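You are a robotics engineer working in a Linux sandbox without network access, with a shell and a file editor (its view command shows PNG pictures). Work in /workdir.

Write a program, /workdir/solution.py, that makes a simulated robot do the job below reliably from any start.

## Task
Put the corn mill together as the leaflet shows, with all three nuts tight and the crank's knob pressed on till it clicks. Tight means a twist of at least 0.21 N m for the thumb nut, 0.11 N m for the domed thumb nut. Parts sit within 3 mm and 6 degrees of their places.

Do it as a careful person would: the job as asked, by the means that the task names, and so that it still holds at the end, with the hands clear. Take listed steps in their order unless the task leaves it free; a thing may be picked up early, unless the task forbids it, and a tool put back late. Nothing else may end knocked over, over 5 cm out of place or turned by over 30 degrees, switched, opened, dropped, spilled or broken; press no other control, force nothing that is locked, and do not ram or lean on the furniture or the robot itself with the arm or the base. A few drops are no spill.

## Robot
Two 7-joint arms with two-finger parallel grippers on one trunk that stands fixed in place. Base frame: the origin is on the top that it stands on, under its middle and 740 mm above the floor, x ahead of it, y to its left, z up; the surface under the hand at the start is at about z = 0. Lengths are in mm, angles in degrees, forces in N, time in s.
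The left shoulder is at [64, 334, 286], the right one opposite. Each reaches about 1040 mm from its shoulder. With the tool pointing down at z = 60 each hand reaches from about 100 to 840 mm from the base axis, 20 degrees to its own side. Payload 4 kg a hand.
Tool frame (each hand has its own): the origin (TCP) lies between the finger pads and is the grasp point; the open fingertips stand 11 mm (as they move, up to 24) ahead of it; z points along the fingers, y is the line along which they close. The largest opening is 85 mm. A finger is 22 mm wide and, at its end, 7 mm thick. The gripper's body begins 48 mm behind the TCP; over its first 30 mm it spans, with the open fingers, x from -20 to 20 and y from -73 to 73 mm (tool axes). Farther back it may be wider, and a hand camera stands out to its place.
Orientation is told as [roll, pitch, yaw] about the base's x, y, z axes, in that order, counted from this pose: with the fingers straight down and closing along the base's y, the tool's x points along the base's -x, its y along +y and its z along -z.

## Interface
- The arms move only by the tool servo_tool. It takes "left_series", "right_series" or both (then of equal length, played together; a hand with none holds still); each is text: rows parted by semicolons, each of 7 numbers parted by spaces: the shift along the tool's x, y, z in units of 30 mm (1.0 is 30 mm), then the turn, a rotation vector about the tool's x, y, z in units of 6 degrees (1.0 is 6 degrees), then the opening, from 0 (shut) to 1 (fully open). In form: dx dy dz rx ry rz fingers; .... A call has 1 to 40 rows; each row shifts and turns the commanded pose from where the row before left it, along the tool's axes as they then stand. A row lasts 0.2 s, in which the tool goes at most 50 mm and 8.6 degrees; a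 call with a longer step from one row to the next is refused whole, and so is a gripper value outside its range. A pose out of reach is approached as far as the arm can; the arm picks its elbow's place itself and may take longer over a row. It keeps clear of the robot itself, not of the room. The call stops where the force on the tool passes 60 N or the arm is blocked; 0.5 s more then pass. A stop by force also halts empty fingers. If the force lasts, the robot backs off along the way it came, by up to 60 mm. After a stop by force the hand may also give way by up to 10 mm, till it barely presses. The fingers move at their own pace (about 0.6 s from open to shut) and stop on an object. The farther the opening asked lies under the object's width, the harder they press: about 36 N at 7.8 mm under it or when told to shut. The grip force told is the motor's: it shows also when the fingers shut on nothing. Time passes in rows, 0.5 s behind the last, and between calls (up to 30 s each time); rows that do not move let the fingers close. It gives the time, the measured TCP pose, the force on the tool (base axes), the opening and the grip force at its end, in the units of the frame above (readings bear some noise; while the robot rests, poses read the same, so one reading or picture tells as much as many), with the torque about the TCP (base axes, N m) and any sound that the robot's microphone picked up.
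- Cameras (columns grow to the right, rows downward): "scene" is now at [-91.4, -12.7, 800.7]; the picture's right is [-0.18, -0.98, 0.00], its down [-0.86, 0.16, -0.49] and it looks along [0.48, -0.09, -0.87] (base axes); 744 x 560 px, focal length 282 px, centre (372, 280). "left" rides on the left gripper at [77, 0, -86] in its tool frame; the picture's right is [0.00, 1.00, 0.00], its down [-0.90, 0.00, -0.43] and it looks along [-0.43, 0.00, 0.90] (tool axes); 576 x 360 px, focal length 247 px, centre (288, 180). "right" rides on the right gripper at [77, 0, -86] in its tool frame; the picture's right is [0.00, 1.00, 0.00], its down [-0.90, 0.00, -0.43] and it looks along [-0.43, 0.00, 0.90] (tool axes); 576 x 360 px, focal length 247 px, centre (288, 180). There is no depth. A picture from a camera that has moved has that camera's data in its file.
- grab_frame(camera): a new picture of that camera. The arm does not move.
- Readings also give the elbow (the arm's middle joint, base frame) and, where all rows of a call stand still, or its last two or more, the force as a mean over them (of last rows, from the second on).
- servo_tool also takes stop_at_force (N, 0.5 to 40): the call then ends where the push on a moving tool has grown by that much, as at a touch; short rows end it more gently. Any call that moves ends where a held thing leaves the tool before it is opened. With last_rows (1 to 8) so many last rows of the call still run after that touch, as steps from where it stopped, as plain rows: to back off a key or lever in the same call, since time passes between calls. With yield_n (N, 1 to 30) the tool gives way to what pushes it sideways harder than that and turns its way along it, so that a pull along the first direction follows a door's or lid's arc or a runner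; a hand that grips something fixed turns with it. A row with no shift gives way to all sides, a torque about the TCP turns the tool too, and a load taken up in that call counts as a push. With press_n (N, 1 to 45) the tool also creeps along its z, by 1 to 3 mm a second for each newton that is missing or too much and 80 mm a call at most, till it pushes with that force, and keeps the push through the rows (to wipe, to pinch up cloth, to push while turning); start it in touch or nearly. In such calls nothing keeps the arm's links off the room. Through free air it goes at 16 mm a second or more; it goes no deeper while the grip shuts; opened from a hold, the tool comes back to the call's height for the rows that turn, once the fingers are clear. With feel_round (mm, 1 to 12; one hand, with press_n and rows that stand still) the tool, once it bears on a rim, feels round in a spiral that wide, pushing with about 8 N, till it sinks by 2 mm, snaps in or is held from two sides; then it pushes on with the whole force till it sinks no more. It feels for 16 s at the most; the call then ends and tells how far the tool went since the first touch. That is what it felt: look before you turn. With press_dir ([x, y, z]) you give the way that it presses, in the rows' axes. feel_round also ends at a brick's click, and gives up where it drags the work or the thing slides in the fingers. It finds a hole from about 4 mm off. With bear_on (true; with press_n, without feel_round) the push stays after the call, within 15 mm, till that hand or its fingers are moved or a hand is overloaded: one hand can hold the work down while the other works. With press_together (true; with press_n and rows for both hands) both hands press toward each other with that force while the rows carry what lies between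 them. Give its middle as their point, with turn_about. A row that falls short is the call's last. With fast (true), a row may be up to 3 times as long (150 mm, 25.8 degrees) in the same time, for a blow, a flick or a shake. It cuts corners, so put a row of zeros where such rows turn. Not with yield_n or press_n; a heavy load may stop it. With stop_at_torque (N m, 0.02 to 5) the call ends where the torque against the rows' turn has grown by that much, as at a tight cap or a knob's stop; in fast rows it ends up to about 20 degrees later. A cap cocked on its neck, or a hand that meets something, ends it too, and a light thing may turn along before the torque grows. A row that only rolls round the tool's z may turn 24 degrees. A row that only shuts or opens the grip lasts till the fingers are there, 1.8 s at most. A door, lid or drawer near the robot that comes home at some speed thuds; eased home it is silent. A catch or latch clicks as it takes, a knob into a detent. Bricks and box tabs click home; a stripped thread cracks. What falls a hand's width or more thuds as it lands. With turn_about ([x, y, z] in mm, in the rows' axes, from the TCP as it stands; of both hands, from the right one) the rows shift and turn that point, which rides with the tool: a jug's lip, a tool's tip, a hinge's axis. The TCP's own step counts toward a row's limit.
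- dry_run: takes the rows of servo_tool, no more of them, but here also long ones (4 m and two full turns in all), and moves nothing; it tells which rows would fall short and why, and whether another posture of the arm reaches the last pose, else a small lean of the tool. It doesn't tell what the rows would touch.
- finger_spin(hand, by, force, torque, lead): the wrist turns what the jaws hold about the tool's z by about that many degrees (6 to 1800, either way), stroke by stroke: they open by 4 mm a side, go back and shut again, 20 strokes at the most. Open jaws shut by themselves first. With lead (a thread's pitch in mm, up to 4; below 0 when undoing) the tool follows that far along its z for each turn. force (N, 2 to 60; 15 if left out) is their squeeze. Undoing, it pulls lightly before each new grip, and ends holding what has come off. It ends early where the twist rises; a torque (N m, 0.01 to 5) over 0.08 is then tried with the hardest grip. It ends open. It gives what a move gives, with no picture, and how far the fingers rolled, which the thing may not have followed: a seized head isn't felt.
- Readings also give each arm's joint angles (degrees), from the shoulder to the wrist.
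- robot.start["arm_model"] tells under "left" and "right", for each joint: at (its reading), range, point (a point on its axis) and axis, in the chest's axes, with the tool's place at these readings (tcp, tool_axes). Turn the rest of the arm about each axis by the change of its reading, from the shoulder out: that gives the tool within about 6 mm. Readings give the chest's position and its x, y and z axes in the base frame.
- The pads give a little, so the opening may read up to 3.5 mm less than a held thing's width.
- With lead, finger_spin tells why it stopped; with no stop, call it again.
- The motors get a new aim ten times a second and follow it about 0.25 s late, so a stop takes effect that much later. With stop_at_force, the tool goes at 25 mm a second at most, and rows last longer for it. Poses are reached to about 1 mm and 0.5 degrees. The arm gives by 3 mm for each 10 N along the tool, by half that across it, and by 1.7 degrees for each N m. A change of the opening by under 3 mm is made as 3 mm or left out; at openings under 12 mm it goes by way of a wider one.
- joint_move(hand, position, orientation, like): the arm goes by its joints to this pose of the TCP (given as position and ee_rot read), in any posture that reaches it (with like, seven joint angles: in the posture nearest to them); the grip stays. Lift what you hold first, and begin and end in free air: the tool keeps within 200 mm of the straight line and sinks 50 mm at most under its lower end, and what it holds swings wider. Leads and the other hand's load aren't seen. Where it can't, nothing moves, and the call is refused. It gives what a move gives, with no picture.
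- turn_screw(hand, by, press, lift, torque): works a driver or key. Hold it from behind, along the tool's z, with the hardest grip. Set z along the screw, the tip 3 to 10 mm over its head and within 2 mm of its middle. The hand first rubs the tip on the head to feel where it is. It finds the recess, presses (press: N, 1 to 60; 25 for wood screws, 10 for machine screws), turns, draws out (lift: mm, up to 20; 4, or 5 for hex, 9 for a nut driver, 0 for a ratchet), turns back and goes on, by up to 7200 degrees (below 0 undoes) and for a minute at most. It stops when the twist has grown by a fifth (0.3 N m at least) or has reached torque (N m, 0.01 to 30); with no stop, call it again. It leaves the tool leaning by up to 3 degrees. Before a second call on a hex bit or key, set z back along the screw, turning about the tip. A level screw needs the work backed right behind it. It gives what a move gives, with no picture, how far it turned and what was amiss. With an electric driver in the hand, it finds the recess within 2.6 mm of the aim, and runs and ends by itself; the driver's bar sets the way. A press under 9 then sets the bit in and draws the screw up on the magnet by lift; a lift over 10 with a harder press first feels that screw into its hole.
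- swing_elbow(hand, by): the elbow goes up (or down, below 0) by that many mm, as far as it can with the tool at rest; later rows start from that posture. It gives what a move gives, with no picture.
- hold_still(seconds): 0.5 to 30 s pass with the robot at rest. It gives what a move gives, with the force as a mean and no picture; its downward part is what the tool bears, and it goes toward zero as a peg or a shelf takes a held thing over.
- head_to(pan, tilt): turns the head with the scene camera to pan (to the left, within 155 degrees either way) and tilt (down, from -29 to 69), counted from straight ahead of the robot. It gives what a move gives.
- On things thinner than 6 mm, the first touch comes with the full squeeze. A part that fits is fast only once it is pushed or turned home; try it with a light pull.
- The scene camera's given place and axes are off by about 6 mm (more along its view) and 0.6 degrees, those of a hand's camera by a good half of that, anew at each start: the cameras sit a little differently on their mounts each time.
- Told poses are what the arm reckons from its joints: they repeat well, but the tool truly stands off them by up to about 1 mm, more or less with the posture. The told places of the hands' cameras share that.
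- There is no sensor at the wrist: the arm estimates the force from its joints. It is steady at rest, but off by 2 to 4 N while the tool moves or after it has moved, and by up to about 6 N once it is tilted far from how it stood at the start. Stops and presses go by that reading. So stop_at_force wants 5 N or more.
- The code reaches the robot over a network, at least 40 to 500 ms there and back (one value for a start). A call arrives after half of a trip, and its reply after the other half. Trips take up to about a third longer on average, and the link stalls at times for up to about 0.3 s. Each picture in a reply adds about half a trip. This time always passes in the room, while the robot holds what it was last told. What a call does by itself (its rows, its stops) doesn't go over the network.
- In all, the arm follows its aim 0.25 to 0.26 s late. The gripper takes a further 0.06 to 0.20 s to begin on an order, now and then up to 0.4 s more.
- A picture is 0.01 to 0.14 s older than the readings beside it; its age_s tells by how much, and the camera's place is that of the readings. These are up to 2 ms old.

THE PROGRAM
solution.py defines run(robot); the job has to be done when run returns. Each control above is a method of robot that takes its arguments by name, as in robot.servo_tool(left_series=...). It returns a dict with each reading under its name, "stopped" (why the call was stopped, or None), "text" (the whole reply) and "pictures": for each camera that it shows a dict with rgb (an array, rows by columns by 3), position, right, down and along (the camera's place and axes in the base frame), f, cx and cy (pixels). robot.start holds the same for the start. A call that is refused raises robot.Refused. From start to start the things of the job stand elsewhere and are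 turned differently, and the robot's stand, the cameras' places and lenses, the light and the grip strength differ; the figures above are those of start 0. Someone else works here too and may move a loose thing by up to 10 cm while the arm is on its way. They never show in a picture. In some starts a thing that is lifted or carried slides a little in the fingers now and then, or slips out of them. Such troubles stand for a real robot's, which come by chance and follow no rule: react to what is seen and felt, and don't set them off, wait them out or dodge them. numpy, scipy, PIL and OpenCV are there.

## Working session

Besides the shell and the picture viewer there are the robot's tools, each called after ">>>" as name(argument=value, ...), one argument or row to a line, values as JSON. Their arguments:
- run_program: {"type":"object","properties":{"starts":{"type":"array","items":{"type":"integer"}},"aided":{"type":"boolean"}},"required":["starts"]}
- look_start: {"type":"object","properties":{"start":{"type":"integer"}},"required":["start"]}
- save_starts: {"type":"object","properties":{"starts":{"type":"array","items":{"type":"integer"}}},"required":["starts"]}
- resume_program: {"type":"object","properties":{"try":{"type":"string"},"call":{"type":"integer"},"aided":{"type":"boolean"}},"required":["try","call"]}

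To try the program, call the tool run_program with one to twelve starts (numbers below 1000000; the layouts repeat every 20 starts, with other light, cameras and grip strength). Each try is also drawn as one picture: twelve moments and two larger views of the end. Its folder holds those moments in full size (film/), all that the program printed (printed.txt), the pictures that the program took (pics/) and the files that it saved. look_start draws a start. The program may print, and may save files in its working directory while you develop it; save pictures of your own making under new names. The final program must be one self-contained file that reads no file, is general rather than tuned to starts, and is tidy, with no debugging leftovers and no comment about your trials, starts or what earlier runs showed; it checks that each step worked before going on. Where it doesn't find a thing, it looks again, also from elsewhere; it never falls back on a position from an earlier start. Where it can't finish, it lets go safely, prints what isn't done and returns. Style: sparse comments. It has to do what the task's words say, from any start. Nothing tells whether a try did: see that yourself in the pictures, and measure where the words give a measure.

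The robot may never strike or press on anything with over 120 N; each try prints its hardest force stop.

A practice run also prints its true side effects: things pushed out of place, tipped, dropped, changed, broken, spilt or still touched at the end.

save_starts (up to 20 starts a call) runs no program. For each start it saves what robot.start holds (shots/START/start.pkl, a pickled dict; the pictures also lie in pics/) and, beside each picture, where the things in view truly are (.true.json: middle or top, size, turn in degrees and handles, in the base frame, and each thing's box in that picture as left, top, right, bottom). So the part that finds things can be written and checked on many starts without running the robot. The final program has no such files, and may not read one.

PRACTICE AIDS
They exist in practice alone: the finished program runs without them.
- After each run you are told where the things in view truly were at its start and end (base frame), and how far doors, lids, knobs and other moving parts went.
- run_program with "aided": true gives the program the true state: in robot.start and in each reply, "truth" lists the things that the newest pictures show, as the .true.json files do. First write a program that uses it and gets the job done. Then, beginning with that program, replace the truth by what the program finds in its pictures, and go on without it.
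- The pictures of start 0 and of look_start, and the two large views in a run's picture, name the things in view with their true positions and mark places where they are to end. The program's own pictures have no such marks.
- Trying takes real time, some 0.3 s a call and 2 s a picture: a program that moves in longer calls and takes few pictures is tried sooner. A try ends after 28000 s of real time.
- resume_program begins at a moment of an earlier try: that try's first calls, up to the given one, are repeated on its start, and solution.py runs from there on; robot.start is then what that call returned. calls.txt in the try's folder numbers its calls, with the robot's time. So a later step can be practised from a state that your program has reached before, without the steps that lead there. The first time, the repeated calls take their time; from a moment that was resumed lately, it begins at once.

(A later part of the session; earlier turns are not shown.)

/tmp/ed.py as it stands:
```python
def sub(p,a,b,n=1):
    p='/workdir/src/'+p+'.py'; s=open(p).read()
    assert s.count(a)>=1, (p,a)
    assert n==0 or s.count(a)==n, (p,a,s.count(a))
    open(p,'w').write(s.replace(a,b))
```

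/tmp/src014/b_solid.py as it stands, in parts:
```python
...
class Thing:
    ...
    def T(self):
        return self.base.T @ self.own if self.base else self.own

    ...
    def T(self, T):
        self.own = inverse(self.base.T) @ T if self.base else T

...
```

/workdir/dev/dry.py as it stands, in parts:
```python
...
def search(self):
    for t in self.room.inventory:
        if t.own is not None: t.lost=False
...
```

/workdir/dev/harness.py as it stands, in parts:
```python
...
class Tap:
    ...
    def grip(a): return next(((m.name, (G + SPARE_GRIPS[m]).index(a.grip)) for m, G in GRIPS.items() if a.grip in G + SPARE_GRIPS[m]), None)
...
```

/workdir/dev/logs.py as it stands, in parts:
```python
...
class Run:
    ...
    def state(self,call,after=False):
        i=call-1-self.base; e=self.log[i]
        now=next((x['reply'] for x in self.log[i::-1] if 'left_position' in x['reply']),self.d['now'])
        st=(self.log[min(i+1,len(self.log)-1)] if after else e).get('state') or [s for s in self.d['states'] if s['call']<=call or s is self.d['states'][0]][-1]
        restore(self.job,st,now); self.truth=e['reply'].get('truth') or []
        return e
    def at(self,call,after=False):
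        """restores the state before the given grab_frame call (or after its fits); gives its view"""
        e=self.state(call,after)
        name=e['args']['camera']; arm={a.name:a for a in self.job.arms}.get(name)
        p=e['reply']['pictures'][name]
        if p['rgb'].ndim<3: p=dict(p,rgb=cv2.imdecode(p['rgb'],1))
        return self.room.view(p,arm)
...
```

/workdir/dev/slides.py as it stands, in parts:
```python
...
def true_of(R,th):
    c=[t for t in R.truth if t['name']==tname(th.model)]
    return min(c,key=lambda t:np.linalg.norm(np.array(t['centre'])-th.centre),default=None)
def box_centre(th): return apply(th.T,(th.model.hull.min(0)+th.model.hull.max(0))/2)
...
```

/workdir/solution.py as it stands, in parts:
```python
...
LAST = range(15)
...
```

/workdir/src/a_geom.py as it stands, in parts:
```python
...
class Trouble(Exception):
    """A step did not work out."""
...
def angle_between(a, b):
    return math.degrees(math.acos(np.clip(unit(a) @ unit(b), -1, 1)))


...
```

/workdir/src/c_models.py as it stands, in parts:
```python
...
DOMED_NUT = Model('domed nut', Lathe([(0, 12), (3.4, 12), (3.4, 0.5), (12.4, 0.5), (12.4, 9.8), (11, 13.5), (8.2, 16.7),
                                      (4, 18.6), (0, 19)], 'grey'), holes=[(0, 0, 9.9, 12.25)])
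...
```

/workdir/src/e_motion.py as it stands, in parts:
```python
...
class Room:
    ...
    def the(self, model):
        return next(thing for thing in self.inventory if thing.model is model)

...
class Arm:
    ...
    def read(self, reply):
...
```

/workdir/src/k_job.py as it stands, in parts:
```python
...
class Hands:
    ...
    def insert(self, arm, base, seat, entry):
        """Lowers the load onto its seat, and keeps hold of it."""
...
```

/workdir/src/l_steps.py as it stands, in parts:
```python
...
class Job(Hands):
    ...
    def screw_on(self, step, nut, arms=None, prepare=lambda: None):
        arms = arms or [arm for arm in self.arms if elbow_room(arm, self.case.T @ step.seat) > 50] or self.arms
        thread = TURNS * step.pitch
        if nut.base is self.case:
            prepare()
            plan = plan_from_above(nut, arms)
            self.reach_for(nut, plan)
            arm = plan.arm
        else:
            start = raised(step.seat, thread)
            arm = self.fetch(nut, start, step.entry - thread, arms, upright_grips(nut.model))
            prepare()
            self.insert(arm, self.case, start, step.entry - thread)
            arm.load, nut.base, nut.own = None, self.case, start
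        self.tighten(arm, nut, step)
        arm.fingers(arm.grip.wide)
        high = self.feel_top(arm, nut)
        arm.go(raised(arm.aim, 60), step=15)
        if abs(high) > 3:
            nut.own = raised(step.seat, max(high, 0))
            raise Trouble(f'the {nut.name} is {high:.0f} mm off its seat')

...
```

```bash
cd /workdir && export OMP_NUM_THREADS=1 OPENBLAS_NUM_THREADS=1 && python - <<'E'
exec(open('/tmp/ed.py').read())
sub('l_steps',"""            self.insert(arm, self.case, start, step.entry - thread)
""","""            self.insert(arm, self.case, start, step.entry - thread)
            if (arm.T - start @ arm.grip.T)[2, 3] > 2.4:  # let go on top of its stud, it would fall
                raise Trouble(f'the {nut.name} is not on its thread')
""")
E
cat > /tmp/t2.py <<'E'
exec(open('/workdir/dev/slides.py').read().split("if __name__")[0])
def note(*a):
    if a[0]=='found': LAST.append([round(float(a[2]),2),round(float(a[4]),2),a[5]])
if sys.argv[1]=='old': DOMED_NUT.holes=()
cases=[('016_start17',(135,137,139,141)),('016_start17',(150,152,154)),('016_start17',(168,170,172)),('016_start17',(196,198,200)),('016_start17',(224,226,228)),('016_start17',(280,282,284)),('016_start17',(336,338,340)),('016_start3',(188,192,197)),('016_start3',(219,221,223,225)),('017_start42',(575,577,579)),('017_start42',(597,600,602)),('017_start42',(632,635,637))]
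for name,calls in cases:
    R=Run(name); views=[R.at(c) for c in calls]; R.state(calls[0]); sc=R.job.scout; LAST=[]
    for t in R.room.inventory:
        if t.lost and t.model is not DOMED_NUT and t.own is not None: t.lost=False
    th=R.room.the(DOMED_NUT); th.lost=True
    it=iter([views[:-2]]+[[]]*9); sc.sweep=lambda *a: next(it)
    more=iter(views[-2:]); sc.look_closely=lambda *a: next(more,None)
    sc.search(); R.truth=R.log[calls[-1]-1]['reply']['truth']; t=true_of(R,th)
    print(name,calls[0],'true',t['tilt'],'got',None if th.lost else round(angle_between(th.T[:3,2],Z)),'err',(box_centre(th)-t['centre'])[:2].round(1),LAST[-1:] ,flush=True)
E
(python /tmp/t2.py old > /tmp/o1.txt 2>&1 & python /tmp/t2.py new > /tmp/o2.txt 2>&1; wait); cat /tmp/o1.txt; echo; cat /tmp/o2.txt
```

```text
016_start17 135 true 90 got 90 err [0. 0.] [[0.71, 0.0, [(0.66, 'domed nut', 7, 0.0), (0.59, 'domed nut', 7, 0.0)]]]
016_start17 150 true 90 got 90 err [ 0. -0.] [[0.73, 0.0, [(0.67, 'domed nut', 1, 0.0), (0.59, 'domed nut', 7, 0.0)]]]
016_start17 168 true 180 got 180 err [ 0.  -0.4] [[0.79, -1.0, [(0.65, 'domed nut', 5, 0.0), (0.59, 'domed nut', 5, 0.0)]]]
016_start17 196 true 90 got 90 err [0.1 0.1] [[0.69, 0.0, [(0.68, 'domed nut', 1, 0.0), (0.59, 'domed nut', 8, 0.0)]]]
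016_start17 224 true 180 got 180 err [0.1 0.8] [[0.75, -1.0, [(0.6, 'domed nut', 5, 0.0), (0.59, 'domed nut', 5, 0.0)]]]
016_start17 280 true 180 got 180 err [-0.7  0.4] [[0.77, -1.0, [(0.77, 'domed nut', 0, -1.0), (0.61, 'domed nut', 5, 0.0)]]]
016_start17 336 true 180 got 180 err [-0.1 -0.4] [[0.76, -1.0, [(0.61, 'domed nut', 5, 0.0), (0.59, 'domed nut', 4, 0.0)]]]
016_start3 188 true 90 got 90 err [0.  0.3] [[0.66, 0.0, [(0.63, 'domed nut', 0, 0.0), (0.56, 'domed nut', 6, 0.0)]]]
016_start3 219 true 90 got 90 err [-0.1  0.4] [[0.71, 0.0, [(0.68, 'domed nut', 0, 0.0), (0.5, 'domed nut', 5, -0.8)]]]
017_start42 575 true 145 got 145 err [-0.  -1.4] [[0.56, -0.82, [(0.53, 'domed nut', 4, 1.0), (0.53, 'domed nut', 0, -0.8)]]]
017_start42 597 true 180 got 180 err [-0.1 -0.2] [[0.76, -1.0, [(0.58, 'domed nut', 5, 0.0), (0.57, 'domed nut', 5, 0.0)]]]
017_start42 632 true 90 got 90 err [-0.3 -0.6] [[0.76, 0.0, [(0.72, 'domed nut', 0, 0.0), (0.59, 'domed nut', 6, 0.0)]]]

016_start17 135 true 90 got 90 err [0.1 0.2] [[0.66, 0.0, [(0.54, 'domed nut', 9, 0.0), (0.48, 'domed nut', 5, -1.0)]]]
016_start17 150 true 90 got 90 err [0.1 0.2] [[0.67, 0.0, [(0.64, 'domed nut', 0, 0.0), (0.57, 'domed nut', 9, 0.0)]]]
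016_start17 168 true 180 got 180 err [ 0.1 -0.5] [[0.73, -1.0, [(0.6, 'domed nut', 5, 0.0), (0.55, 'domed nut', 5, 0.0)]]]
016_start17 196 true 90 got 90 err [0.2 0.3] [[0.64, 0.0, [(0.64, 'domed nut', 0, 0.0), (0.54, 'domed nut', 9, 0.0)]]]
016_start17 224 true 180 got 180 err [0.1 0.7] [[0.67, -1.0, [(0.56, 'domed nut', 5, 0.0), (0.54, 'domed nut', 5, 0.0)]]]
016_start17 280 true 180 got 180 err [-0.7  0.6] [[0.69, -1.0, [(0.68, 'domed nut', 0, -1.0), (0.56, 'domed nut', 5, 0.0)]]]
016_start17 336 true 180 got 180 err [-0.  -0.3] [[0.69, -1.0, [(0.55, 'domed nut', 5, 0.0), (0.54, 'domed nut', 8, 1.0)]]]
016_start3 188 true 90 got 90 err [-0.   0.3] [[0.63, 0.0, [(0.57, 'domed nut', 1, 0.0), (0.53, 'domed nut', 3, -0.8)]]]
016_start3 219 true 90 got 90 err [-0.1  0.3] [[0.65, 0.0, [(0.63, 'domed nut', 0, 0.0), (0.51, 'domed nut', 5, -0.8)]]]
017_start42 575 true 145 got 145 err [ 1.1 -1.4] [[0.56, -0.82, [(0.51, 'domed nut', 1, -0.8), (0.49, 'domed nut', 7, 1.0)]]]
017_start42 597 true 180 got 180 err [ 0.2 -0.6] [[0.68, -1.0, [(0.5, 'domed nut', 4, 0.0), (0.5, 'domed nut', 5, 0.0)]]]
017_start42 632 true 90 got 90 err [-0.3 -0.6] [[0.73, 0.0, [(0.7, 'domed nut', 0, 0.0), (0.57, 'domed nut', 9, 0.0)]]]
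```

```bash
cd /workdir && grep -h calibrated runs/01[2-9]*/notes.txt | awk '{print $4}' | sort -n | head -12 | tr '\n' ' '; echo; grep -h "leaflet" runs/01[5-9]*/notes.txt | grep -v found| awk '{print $4}' | sort -n | head -8 | tr '\n' ' '; echo; grep -h "\] drawer " runs/01[5-9]*/notes.txt | awk '$4<5{print $4"/"$5}' | sort -n | tail -50 | tr '\n' ' '; echo; grep -h "\] top " runs/01[79]*/notes.txt | sed 's/^[^]]*\] top //' | tr -d '[]' | awk '{print $1, $(NF-3)}' | sort -k1,1 -k2,2n | awk '{a[$1]=a[$1]" "$2} END{for(k in a) print k,a[k]}'; grep -h "press knob" runs/01[79]*/notes.txt | awk '{print $5}' | sort -n | uniq -c;  grep -h "\] pin" runs/01[79]*/notes.txt | cut -c1-150 | head -40; cat src/*.py | awk 'length>120' | wc -l; python -c "import pyflakes" ; python -c "import pycodestyle"
```

```text
0.84 0.88 0.88 0.88 0.88 0.89 0.89 0.89 0.89 0.89 0.89 0.89 
0.18 0.2 0.21 0.21 0.21 0.22 0.22 0.22 
-0.33/0.69 -0.25/0.3 -0.21/0.29 -0.04/0.58 0.12/0.53 0.17/0.31 0.19/0.56 0.2/0.31 0.22/0.56 0.24/0.57 0.24/0.65 0.26/0.32 0.33/0.36 0.34/0.55 0.43/0.39 0.57/0.31 0.61/0.65 0.7/0.79 0.92/0.77 0.93/0.81 0.98/0.76 1.02/0.8 1.04/0.82 1.06/0.72 1.07/0.7 1.09/0.77 1.1/0.72 1.13/0.56 1.17/0.67 1.23/0.72 1.24/0.66 1.24/0.7 1.26/0.7 1.26/0.78 1.36/0.65 1.37/0.69 1.38/0.65 1.41/0.72 1.44/0.65 1.45/0.63 1.51/0.69 1.54/0.67 1.55/0.76 3.94/0.35 
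thumb  -0.02 0.18 0.18 0.28 0.38 0.38 0.48 0.48 0.58 0.58 0.58 0.58 0.58 0.58 0.68 0.68 0.68 0.68 0.68 0.68 0.68 0.68 0.68 0.68 0.68 0.78 0.78 0.78 0.78 0.78 0.78 0.78 0.78 0.78 0.88 0.88 0.88 0.88 0.88 0.98 0.98 1.18 1.48 1.58
knob  -2. -1.9 -1.8 -1.5 -1.5 -1.5 -1.5 -1.4 -1.4 -1.2 -1.1 -1.1 -1. -1. -0.7 -0.7 -0.6 -0.6 -0.4 0.
domed  -0.72 -0.12 -0.12 -0.02 0.08 0.08 0.18 0.18 0.18 0.18 0.18 0.28 0.38 0.38 0.38 0.38 0.48 0.48 0.68 0.68 0.78
     20 10
     20 16
     10 22
[583 1646s] pin [0. 0.] stopped in row 13 (left hand): the force on the tool changed by as muc [-0.42 -0.29  4.8 ] [-0.5  0.  -0.7]
[770 2292s] pin [0. 0.] stopped in row 16 (left hand): the force on the tool changed by as muc [ 0.3  -1.06  1.  ] [-1.4 -0.2  0.9]
[519 1530s] pin [0. 0.] stopped in row 15 (left hand): the force on the tool changed by as muc [-0.17 -0.55  1.1 ] [ 1.9 -1.3 -0.3]
[495 1614s] pin [0. 0.] stopped in row 15 (right hand): the force on the tool changed by as mu [-0.   -1.43  1.1 ] [ 1.3 -0.2  2.6]
[499 1581s] pin [0. 0.] stopped in row 14 (right hand): the force on the tool changed by as mu [-0.47 -0.48  1.5 ] [1.6 0.4 0. ]
[501 1686s] pin [0. 0.] stopped in row 17 (left hand): the force on the tool changed by as muc [ 0.17 -0.88  0.4 ] [1.3 2.7 3. ]
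[581 1905s] pin [0. 0.] stopped in row 16 (right hand): the force on the tool changed by as mu [ 0.89 -0.07  1.6 ] [ 0.  -0.7  0.7]
[507 1652s] pin [0. 0.] stopped in row 15 (left hand): the force on the tool changed by as muc [ 0.31 -0.42  0.4 ] [-0.5 -2.9  2.9]
[485 1672s] pin [0. 0.] stopped in row 16 (left hand): the force on the tool changed by as muc [ 0.06 -1.25  0.7 ] [ 0.7 -1.5  0.6]
[600 1736s] pin [0. 0.] stopped in row 15 (left hand): the force on the tool changed by as muc [-0.45 -0.16  1.5 ] [-0.7 -1.3 -1.3]
[669 1761s] pin [0. 0.] stopped in row 15 (left hand): the force on the tool changed by as muc [-0.03 -0.82  1.3 ] [-0.5 -1.3  2.4]
[744 2090s] pin [0. 0.] stopped in row 16 (left hand): the force on the tool changed by as muc [-0.63 -0.83  0.9 ] [ 0.2 -2.6  0.9]
[669 1828s] pin [0. 0.] stopped in row 8 (right hand): the force on the tool changed by as muc [ 0.04  0.28 12.3 ] [ 0.4 -0.9  1.6]
[671 1833s] pin [2.2 0. ] stopped in row 14 (right hand): the force on the tool changed by as mu [ 0.74 -0.82  1.8 ] [ 0.6 -0.7  0.2]
[579 1653s] pin [0. 0.] stopped in row 15 (left hand): the force on the tool changed by as muc [0.57 0.   1.3 ] [0.4 0.8 2.1]
[616 1631s] pin [0. 0.] stopped in row 16 (left hand): the force on the tool changed by as muc [ 0.55 -0.98  0.1 ] [-1.4 -3.4  2. ]
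[712 1836s] pin [0. 0.] stopped in row 15 (right hand): the force on the tool changed by as mu [ 0.61 -0.65  1.9 ] [-1.   0.  -0.5]
[642 1733s] pin [0. 0.] stopped in row 12 (right hand): the force on the tool changed by as mu [ 0.13 -1.09  8.1 ] [-0.9 -0.5  2.8]
[567 1664s] pin [0. 0.] stopped in row 16 (left hand): the force on the tool changed by as muc [-0.21 -0.96  0.4 ] [ 0.8 -0.9  2.1]
[689 1769s] pin [0. 0.] stopped in row 14 (right hand): the force on the tool changed by as mu [-0.6  0.3  1.6] [ 0.2 -0.9  1.9]
[760 2124s] pin [0. 0.] stopped in row 16 (right hand): the force on the tool changed by as mu [0.27 0.27 0.7 ] [ 4.7 -1.4  0.5]
42Traceback (most recent call last):
  File "<string>", line 1, in <module>
    import pyflakes
ModuleNotFoundError: No module named 'pyflakes'
Traceback (most recent call last):
  File "<string>", line 1, in <module>
    import pycodestyle
ModuleNotFoundError: No module named 'pycodestyle'
```

```bash
cd /workdir && cat src/*.py | grep -n "note(" | cut -c1-150; grep -h "confirm" runs/01[79]*/notes.txt | sed 's/^[^]]*\] confirm //; s/ \[.*//' | awk '$NF>=0.15{n=$1; a[n]=a[n]" "$(NF-1)} END{for(k in a) print k,a[k]}' | while read k r; do echo $k $(echo $r | wc -w): $(echo $r | tr ' ' '\n' | sort -n | head -9 | tr '\n' ' '); done
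```

```text
1177:        note('found', distinct[0].name, scores[distinct[0]], distinct[0].centre, distinct[0].T[2, 2], [(round(float(scores[t]), 2), t.name, round
1224:    note('in hand', load.name, kept, by, score)
1237:    note('label', np.array(greens))
1261:    note('leaflet', score)
1577:            note('calibrated', calibrate(arm, views + [room.look(arm)]))
1614:            note('still lost', [thing.name for thing in wanted if thing.lost])
1681:        note('swept', len(cells), len(views), worth.sum())
1718:            note('standing', evidence(standing, showing(standing, views), room.things))
1745:            note('crank', kept, by, score)
1754:        note('confirm', thing.name, score, share, (thing.T - before)[:3, 3], rotvec(inverse(before) @ thing.T)[2])
1770:        note('rivals', np.array(scores))
1782:                note('glance', thing.name, score, share)
1802:        note('reach for', thing.name, arm.name, plan.grip.tilt, plan.cost)
1826:        note('gripped', arm.gap, plan.grip.width, arm.squeeze, arm.force)
1841:        note('let go', thing.name, (inverse(base.T @ seat if base else seat) @ thing.T)[:3, 3], arm.force)
1894:                note('set aside', thing.name, place[:3, 3], place[2, :3])
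1902:        note('drag', thing.name, arm.name, way)
1988:            note('sink', arm.reply['stopped'], arm.T[:3, 3] - tool[:3, 3], arm.force)
1996:            note('feel', arm.T[:3, 3] - tool[:3, 3], arm.force)
2001:        note('press', arm.T[:3, 3] - tool[:3, 3], arm.force)
2031:        note('top', thing.name, (arm.T - tool)[:3, 3], arm.force)
2161:            note('drawer', (seat - drawer.own)[1, 3], score)
2178:        note('pushed', arm.reply['stopped'], (arm.T - start)[:3, 3] @ inward - gap, arm.force)
2187:        note('crank yaw', yaw)
2225:            note('spin', left, arm.T[:3, 3] - end, arm.gap, arm.force, arm.torque, arm.q.round())
2246:        note('fork', fork.arm.name, fork.cost, fork.grip.tilt)
2258:        note('forked', arm.gap)
2282:            note('press knob', push, (arm.T - knob.T)[:3, 3], arm.force)
2297:            note('pin', spot, stopped, (arm.T - there)[:3, 3], arm.force)
2321:                note('TROUBLE', str(trouble))
spindle 44: 0.74 0.77 0.77 0.77 0.78 0.82 0.83 0.84 0.85
setting 44: 0.56 0.6 0.6 0.62 0.66 0.67 0.67 0.67 0.68
hopper 56: 0.07 0.5 0.51 0.56 0.56 0.57 0.58 0.59 0.6
bush 48: 0.58 0.6 0.61 0.61 0.64 0.65 0.66 0.66 0.66
ring 56: 0.05 0.54 0.59 0.59 0.6 0.6 0.6 0.6 0.61
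thumb 119: 0.13 0.52 0.52 0.53 0.53 0.53 0.54 0.54 0.55
knob 102: 0.54 0.55 0.56 0.57 0.58 0.6 0.61 0.61 0.61
crank 62: 0.17 0.55 0.57 0.57 0.58 0.59 0.6 0.61 0.62
bridge 48: 0.11 0.68 0.7 0.71 0.72 0.73 0.73 0.74 0.74
cone 48: 0.12 0.62 0.63 0.65 0.65 0.66 0.66 0.67 0.67
drawer 54: 0.08 0.25 0.49 0.54 0.56 0.59 0.62 0.62 0.63
case 697: 0.45 0.45 0.48 0.49 0.49 0.5 0.5 0.51 0.51
domed 84: 0.27 0.39 0.41 0.42 0.42 0.42 0.47 0.5 0.51
sleeve 88: 0.56 0.62 0.62 0.62 0.63 0.63 0.64 0.64 0.65
```

```bash
cd /workdir && grep -n "" src/*.py | grep -v ": *note(" | awk -F: '{l=$0; sub(/^[^:]*:[^:]*:/,"",l); if(length(l)>120) print length(l)" "$0}'; grep -B8 -A12 "drawer 3.94" runs/*/notes.txt | cut -c1-190
```

```text
124 src/c_models.py:25:CONE_BURR = Model('cone burr', Lathe([(5.6, 0.5), (18.7, 0.5), (18.7, 3.3), (10.4, 20), (10.4, 31.8), (5.6, 31.8)], 'grey'))
121 src/c_models.py:26:HOPPER = Model('hopper', Lathe([(28.5, 0.5), (33, 0.5), (33, 10.8), (52.8, 39.6), (52.8, 55.8), (49.8, 55.8), (49.8, 42),
124 src/c_models.py:32:THUMB_NUT = Model('thumb nut', Lathe([(4.5, 0.5), (9.3, 0.5), (9.3, 3.5), (14.6, 3.5), (14.6, 14.3), (4.5, 14.3)], 'brass'))
127 src/e_motion.py:51:        return np.min([self.fixed_distance(points)] + [thing.distance(points) for thing in self.things if thing is not but], 0)
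121 src/e_motion.py:94:        free = np.minimum((d - radii).min(1), gaps((centres[:, links:], radii[links:]), (centres[:, :5], radii[:5] - 8)))
124 src/e_motion.py:146:            if arm.load and (arm.gap < arm.grip.width - 3.5 or arm is self and 'left the tool' in (reply['stopped'] or '')):
122 src/e_motion.py:240:            return np.abs(np.diff([self.q, *way], axis=0)).max(1).sum() + 30 * len(way) + (heights.max() + heights[0]) / 2
125 src/f_view.py:27:        shown = np.all((pixels > border) & (pixels < self.size - 1 - border), 1) & ((points - self.eye) @ self.T[:3, 2] > 20)
125 src/f_view.py:58:        return np.array([np.clip((a - 0.8 * across[i - 6]) * self.SCALE, 0, 65535) for i, a in enumerate(across)], np.uint16)
123 src/g_fit.py:30:        c = cv2.remap(self.view.contrast.reshape(-1, width), probes.astype(np.float32), None, cv2.INTER_CUBIC) / View.SCALE
121 src/g_fit.py:34:        best = np.arange(len(c)), np.argmax(sure * np.abs(here) ** 0.25 * np.exp(-0.5 * (offsets[6:-6] / reach) ** 2), 1)
121 src/h_find.py:31:    """The pose of a thing that rests at this roll and pitch, the height of its top, and templates of that top by yaw."""
127 src/h_find.py:59:    plan = cv2.remap(view.masks[model.look], view.project(points).astype(np.float32), None, cv2.INTER_LINEAR) / np.float32(255)
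123 src/h_find.py:188:    """Picks the candidates that the views bear out best, as many of each kind as are wanted; also gives the runners-up."""
122 src/h_find.py:227:        return outline.rough_scores(thing.T, np.zeros((1, 3)))[0] * min(1, 4 * outline.share) if len(outline.edges) else 0
130 src/h_find.py:275:        inner, outer = [view.project(places[:, None] + apply(face, grid * [210 + by, 0, 148.5 + by])) for by in (-margin, margin)]
128 src/i_plan.py:10:RESTS = {DRAWER: [(0, 0), (-90, 0), (-3.1, 90), (-3.1, -90), (-4, 180)], RING_BURR: pitched(0, 90, 180), SPINDLE: pitched(92.1),
121 src/i_plan.py:28:    """Grips whose pads cover the upright through `at`, end at its height, and reach no farther than `past` beyond it."""
121 src/i_plan.py:46:    return grips((0, 0, low), width, (90,), past=past) + grips((0, 0, high), width, (110, 122, 135, 160, 180), past=past)
136 src/i_plan.py:92:           + [grip for roll in (-90, 90) for grip in grips((0, 0, -6), 11.8, (0, 30), (0, 180), frame=shift(36, 0, 6) @ turn(X, roll))],
131 src/i_plan.py:115:    qs = [arm.chain.refine(raised(tool, h), ends[0] + (ends[1] - ends[0]) * h / top) for h in (0, 8, *np.arange(20, top, 22), top)]
129 src/i_plan.py:135:    return min(((cost(spin), spin) for spin in (turn(Z, angle) for angle in range(0, 360, thing.model.period or 15))), key=first)
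121 src/i_plan.py:166:    return rests[:1 + np.argmin([np.linalg.norm((top_view(thing.model, rest)[0] - thing.T)[2, axes]) for rest in rests])]
124 src/i_plan.py:181:    """An arm, its pose with a fingertip on the thing, and a shift that draws the thing into the open or tips it upright."""
124 src/i_plan.py:194:        tools = [tool_pose([*hull.mean(0)[:2], below[:, 2].max()], yaw, tilt) @ shift(-11 * np.sign(tilt), 0, -fingertip(0))
121 src/i_plan.py:196:        cost, arm, tool = min(((sum(strain(arm, T, HOVER, hand, [thing]) for T in (tool, shift(*way) @ tool)), arm, tool)
125 src/i_plan.py:206:    swung = [arm.chain.refine(tool, q + [0, 0, by, 0, 0, 0, 0]) for tool, q in postures if q is not None for by in (-50, 50)]
124 src/i_plan.py:221:        turning = [arm.twin.chain.posture(raised(nut_hold @ turn(Z, yaw), h)) for yaw in range(0, 360, 45) for h in (0, 70)]
123 src/i_plan.py:227:                gap = gaps(arm.twin.body(turning, hand[::2]), arm.body(arm.chain.posture(level @ grip.T), hand[::2])).min()
128 src/j_scout.py:29:        return lens.shows(points, things, 15) & (row < 0.63) & (np.linalg.norm(points - lens.eye, axis=1) < self.distance + 100)
134 src/j_scout.py:148:            sighted[model, views[0]] = [near for rest in RESTS[model] for near in poses_near(thing.centre, model, rest, views, others)
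124 src/j_scout.py:174:                tries = (Station(arm, target, yaw, slant, distance + more) for slant, more in ((5, 0), (20, 80), (-20, 80)))
122 src/j_scout.py:179:            gains = [worth[station.covers(cells, self.room.things)].sum() / station.effort() for station in stations[:10]]
123 src/j_scout.py:196:                station = Station(arm, points.mean(0), yaw + by + 180 * (side < 0), side * (slant - less), distance + more)
121 src/j_scout.py:275:        rivals += [Thing(model, thing.T) for model in dict.fromkeys(other.model for other in kin) if thing.T[2, 2] > 0.9]
132 src/j_scout.py:287:                score, share = refit(Thing(thing.model, thing.T), view, [other for other in self.room.things if other is not thing])
126 src/k_job.py:75:        cost = np.linalg.norm(cells - thing.centre, axis=1) / 10 + np.maximum(70 - space, 0) + np.abs(reach - 460).mean(0) / 4
123 src/k_job.py:151:            return any(self.set_aside(other) for other in sorted(others, key=lambda other: other.distance(hand).min())[:2])
128 src/k_job.py:205:            arm.play([raised(tool, h) for h in np.unique(heights[(heights < start) & (heights > -2.1)])[::-1]], stop_at_force=7)
132 src/k_job.py:270:                    and np.linalg.norm((thing.centre - arm.T[:3, 3])[:2]) < thing.model.radius + 100 and thing.model is not LEAFLET]
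131 src/l_steps.py:109:        cost, arm, push = min(((sum(strain(arm, self.case.T @ T @ push, 90, hand_spheres(0), [drawer]) for T in (drawer.own, seat))
runs/016_start17/notes.txt-[355 952s] confirm case 0.6 0.22 [-0.48  0.83  0.  ] -0.0
runs/016_start17/notes.txt-[358 956s] in hand drawer 0.63 -0.13 0.63
runs/016_start17/notes.txt-[358 956s] confirm case 0.59 0.19 [-0.27 -0.31  0.  ] 0.05
runs/016_start17/notes.txt-[361 965s] let go drawer [-0.19 -0.    0.63] [-0.1 -0.1  0.1]
runs/016_start17/notes.txt-[367 976s] confirm case 0.81 0.25 [-0.45 -0.03  0.  ] -0.09
runs/016_start17/notes.txt-[367 976s] drawer 29.07 0.69
runs/016_start17/notes.txt-[372 988s] pushed stopped in row 9 (left hand): the force on the tool changed by as much 7.15 [-1.4 -0.4  0.9]
runs/016_start17/notes.txt-[376 992s] confirm case 0.75 0.42 [-0.04  0.07  0.  ] -0.0
runs/016_start17/notes.txt:[376 992s] drawer 3.94 0.35
runs/016_start17/notes.txt-[376 992s] TROUBLE the drawer is not home
runs/016_start17/notes.txt-[382 1009s] confirm case 0.79 0.24 [-0.36 -0.28  0.  ] -0.02
runs/016_start17/notes.txt-[382 1009s] drawer 11.0 0.15
runs/016_start17/notes.txt-[387 1020s] pushed stopped in row 9 (right hand): the force on the tool changed by as muc 5.47 [ 0.3 -0.2 -0.2]
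runs/016_start17/notes.txt-[391 1024s] confirm case 0.83 0.23 [ 0.11 -0.06  0.  ] -0.01
runs/016_start17/notes.txt-[391 1024s] drawer 0.26 0.32
runs/016_start17/notes.txt-[392 1027s] === step 1
runs/016_start17/notes.txt-[392 1027s] reach for ring burr left 15 9.01
runs/016_start17/notes.txt-[395 1037s] confirm ring burr 0.66 1.0 [-0.2   0.09  0.  ] 0.0
runs/016_start17/notes.txt-[395 1037s] rivals [0.13 0.34]
runs/016_start17/notes.txt-[397 1039s] confirm ring burr 0.7 1.0 [-0.1   0.12  0.  ] -0.0
runs/016_start17/notes.txt-[397 1039s] glance ring burr 0.66 1.0
```

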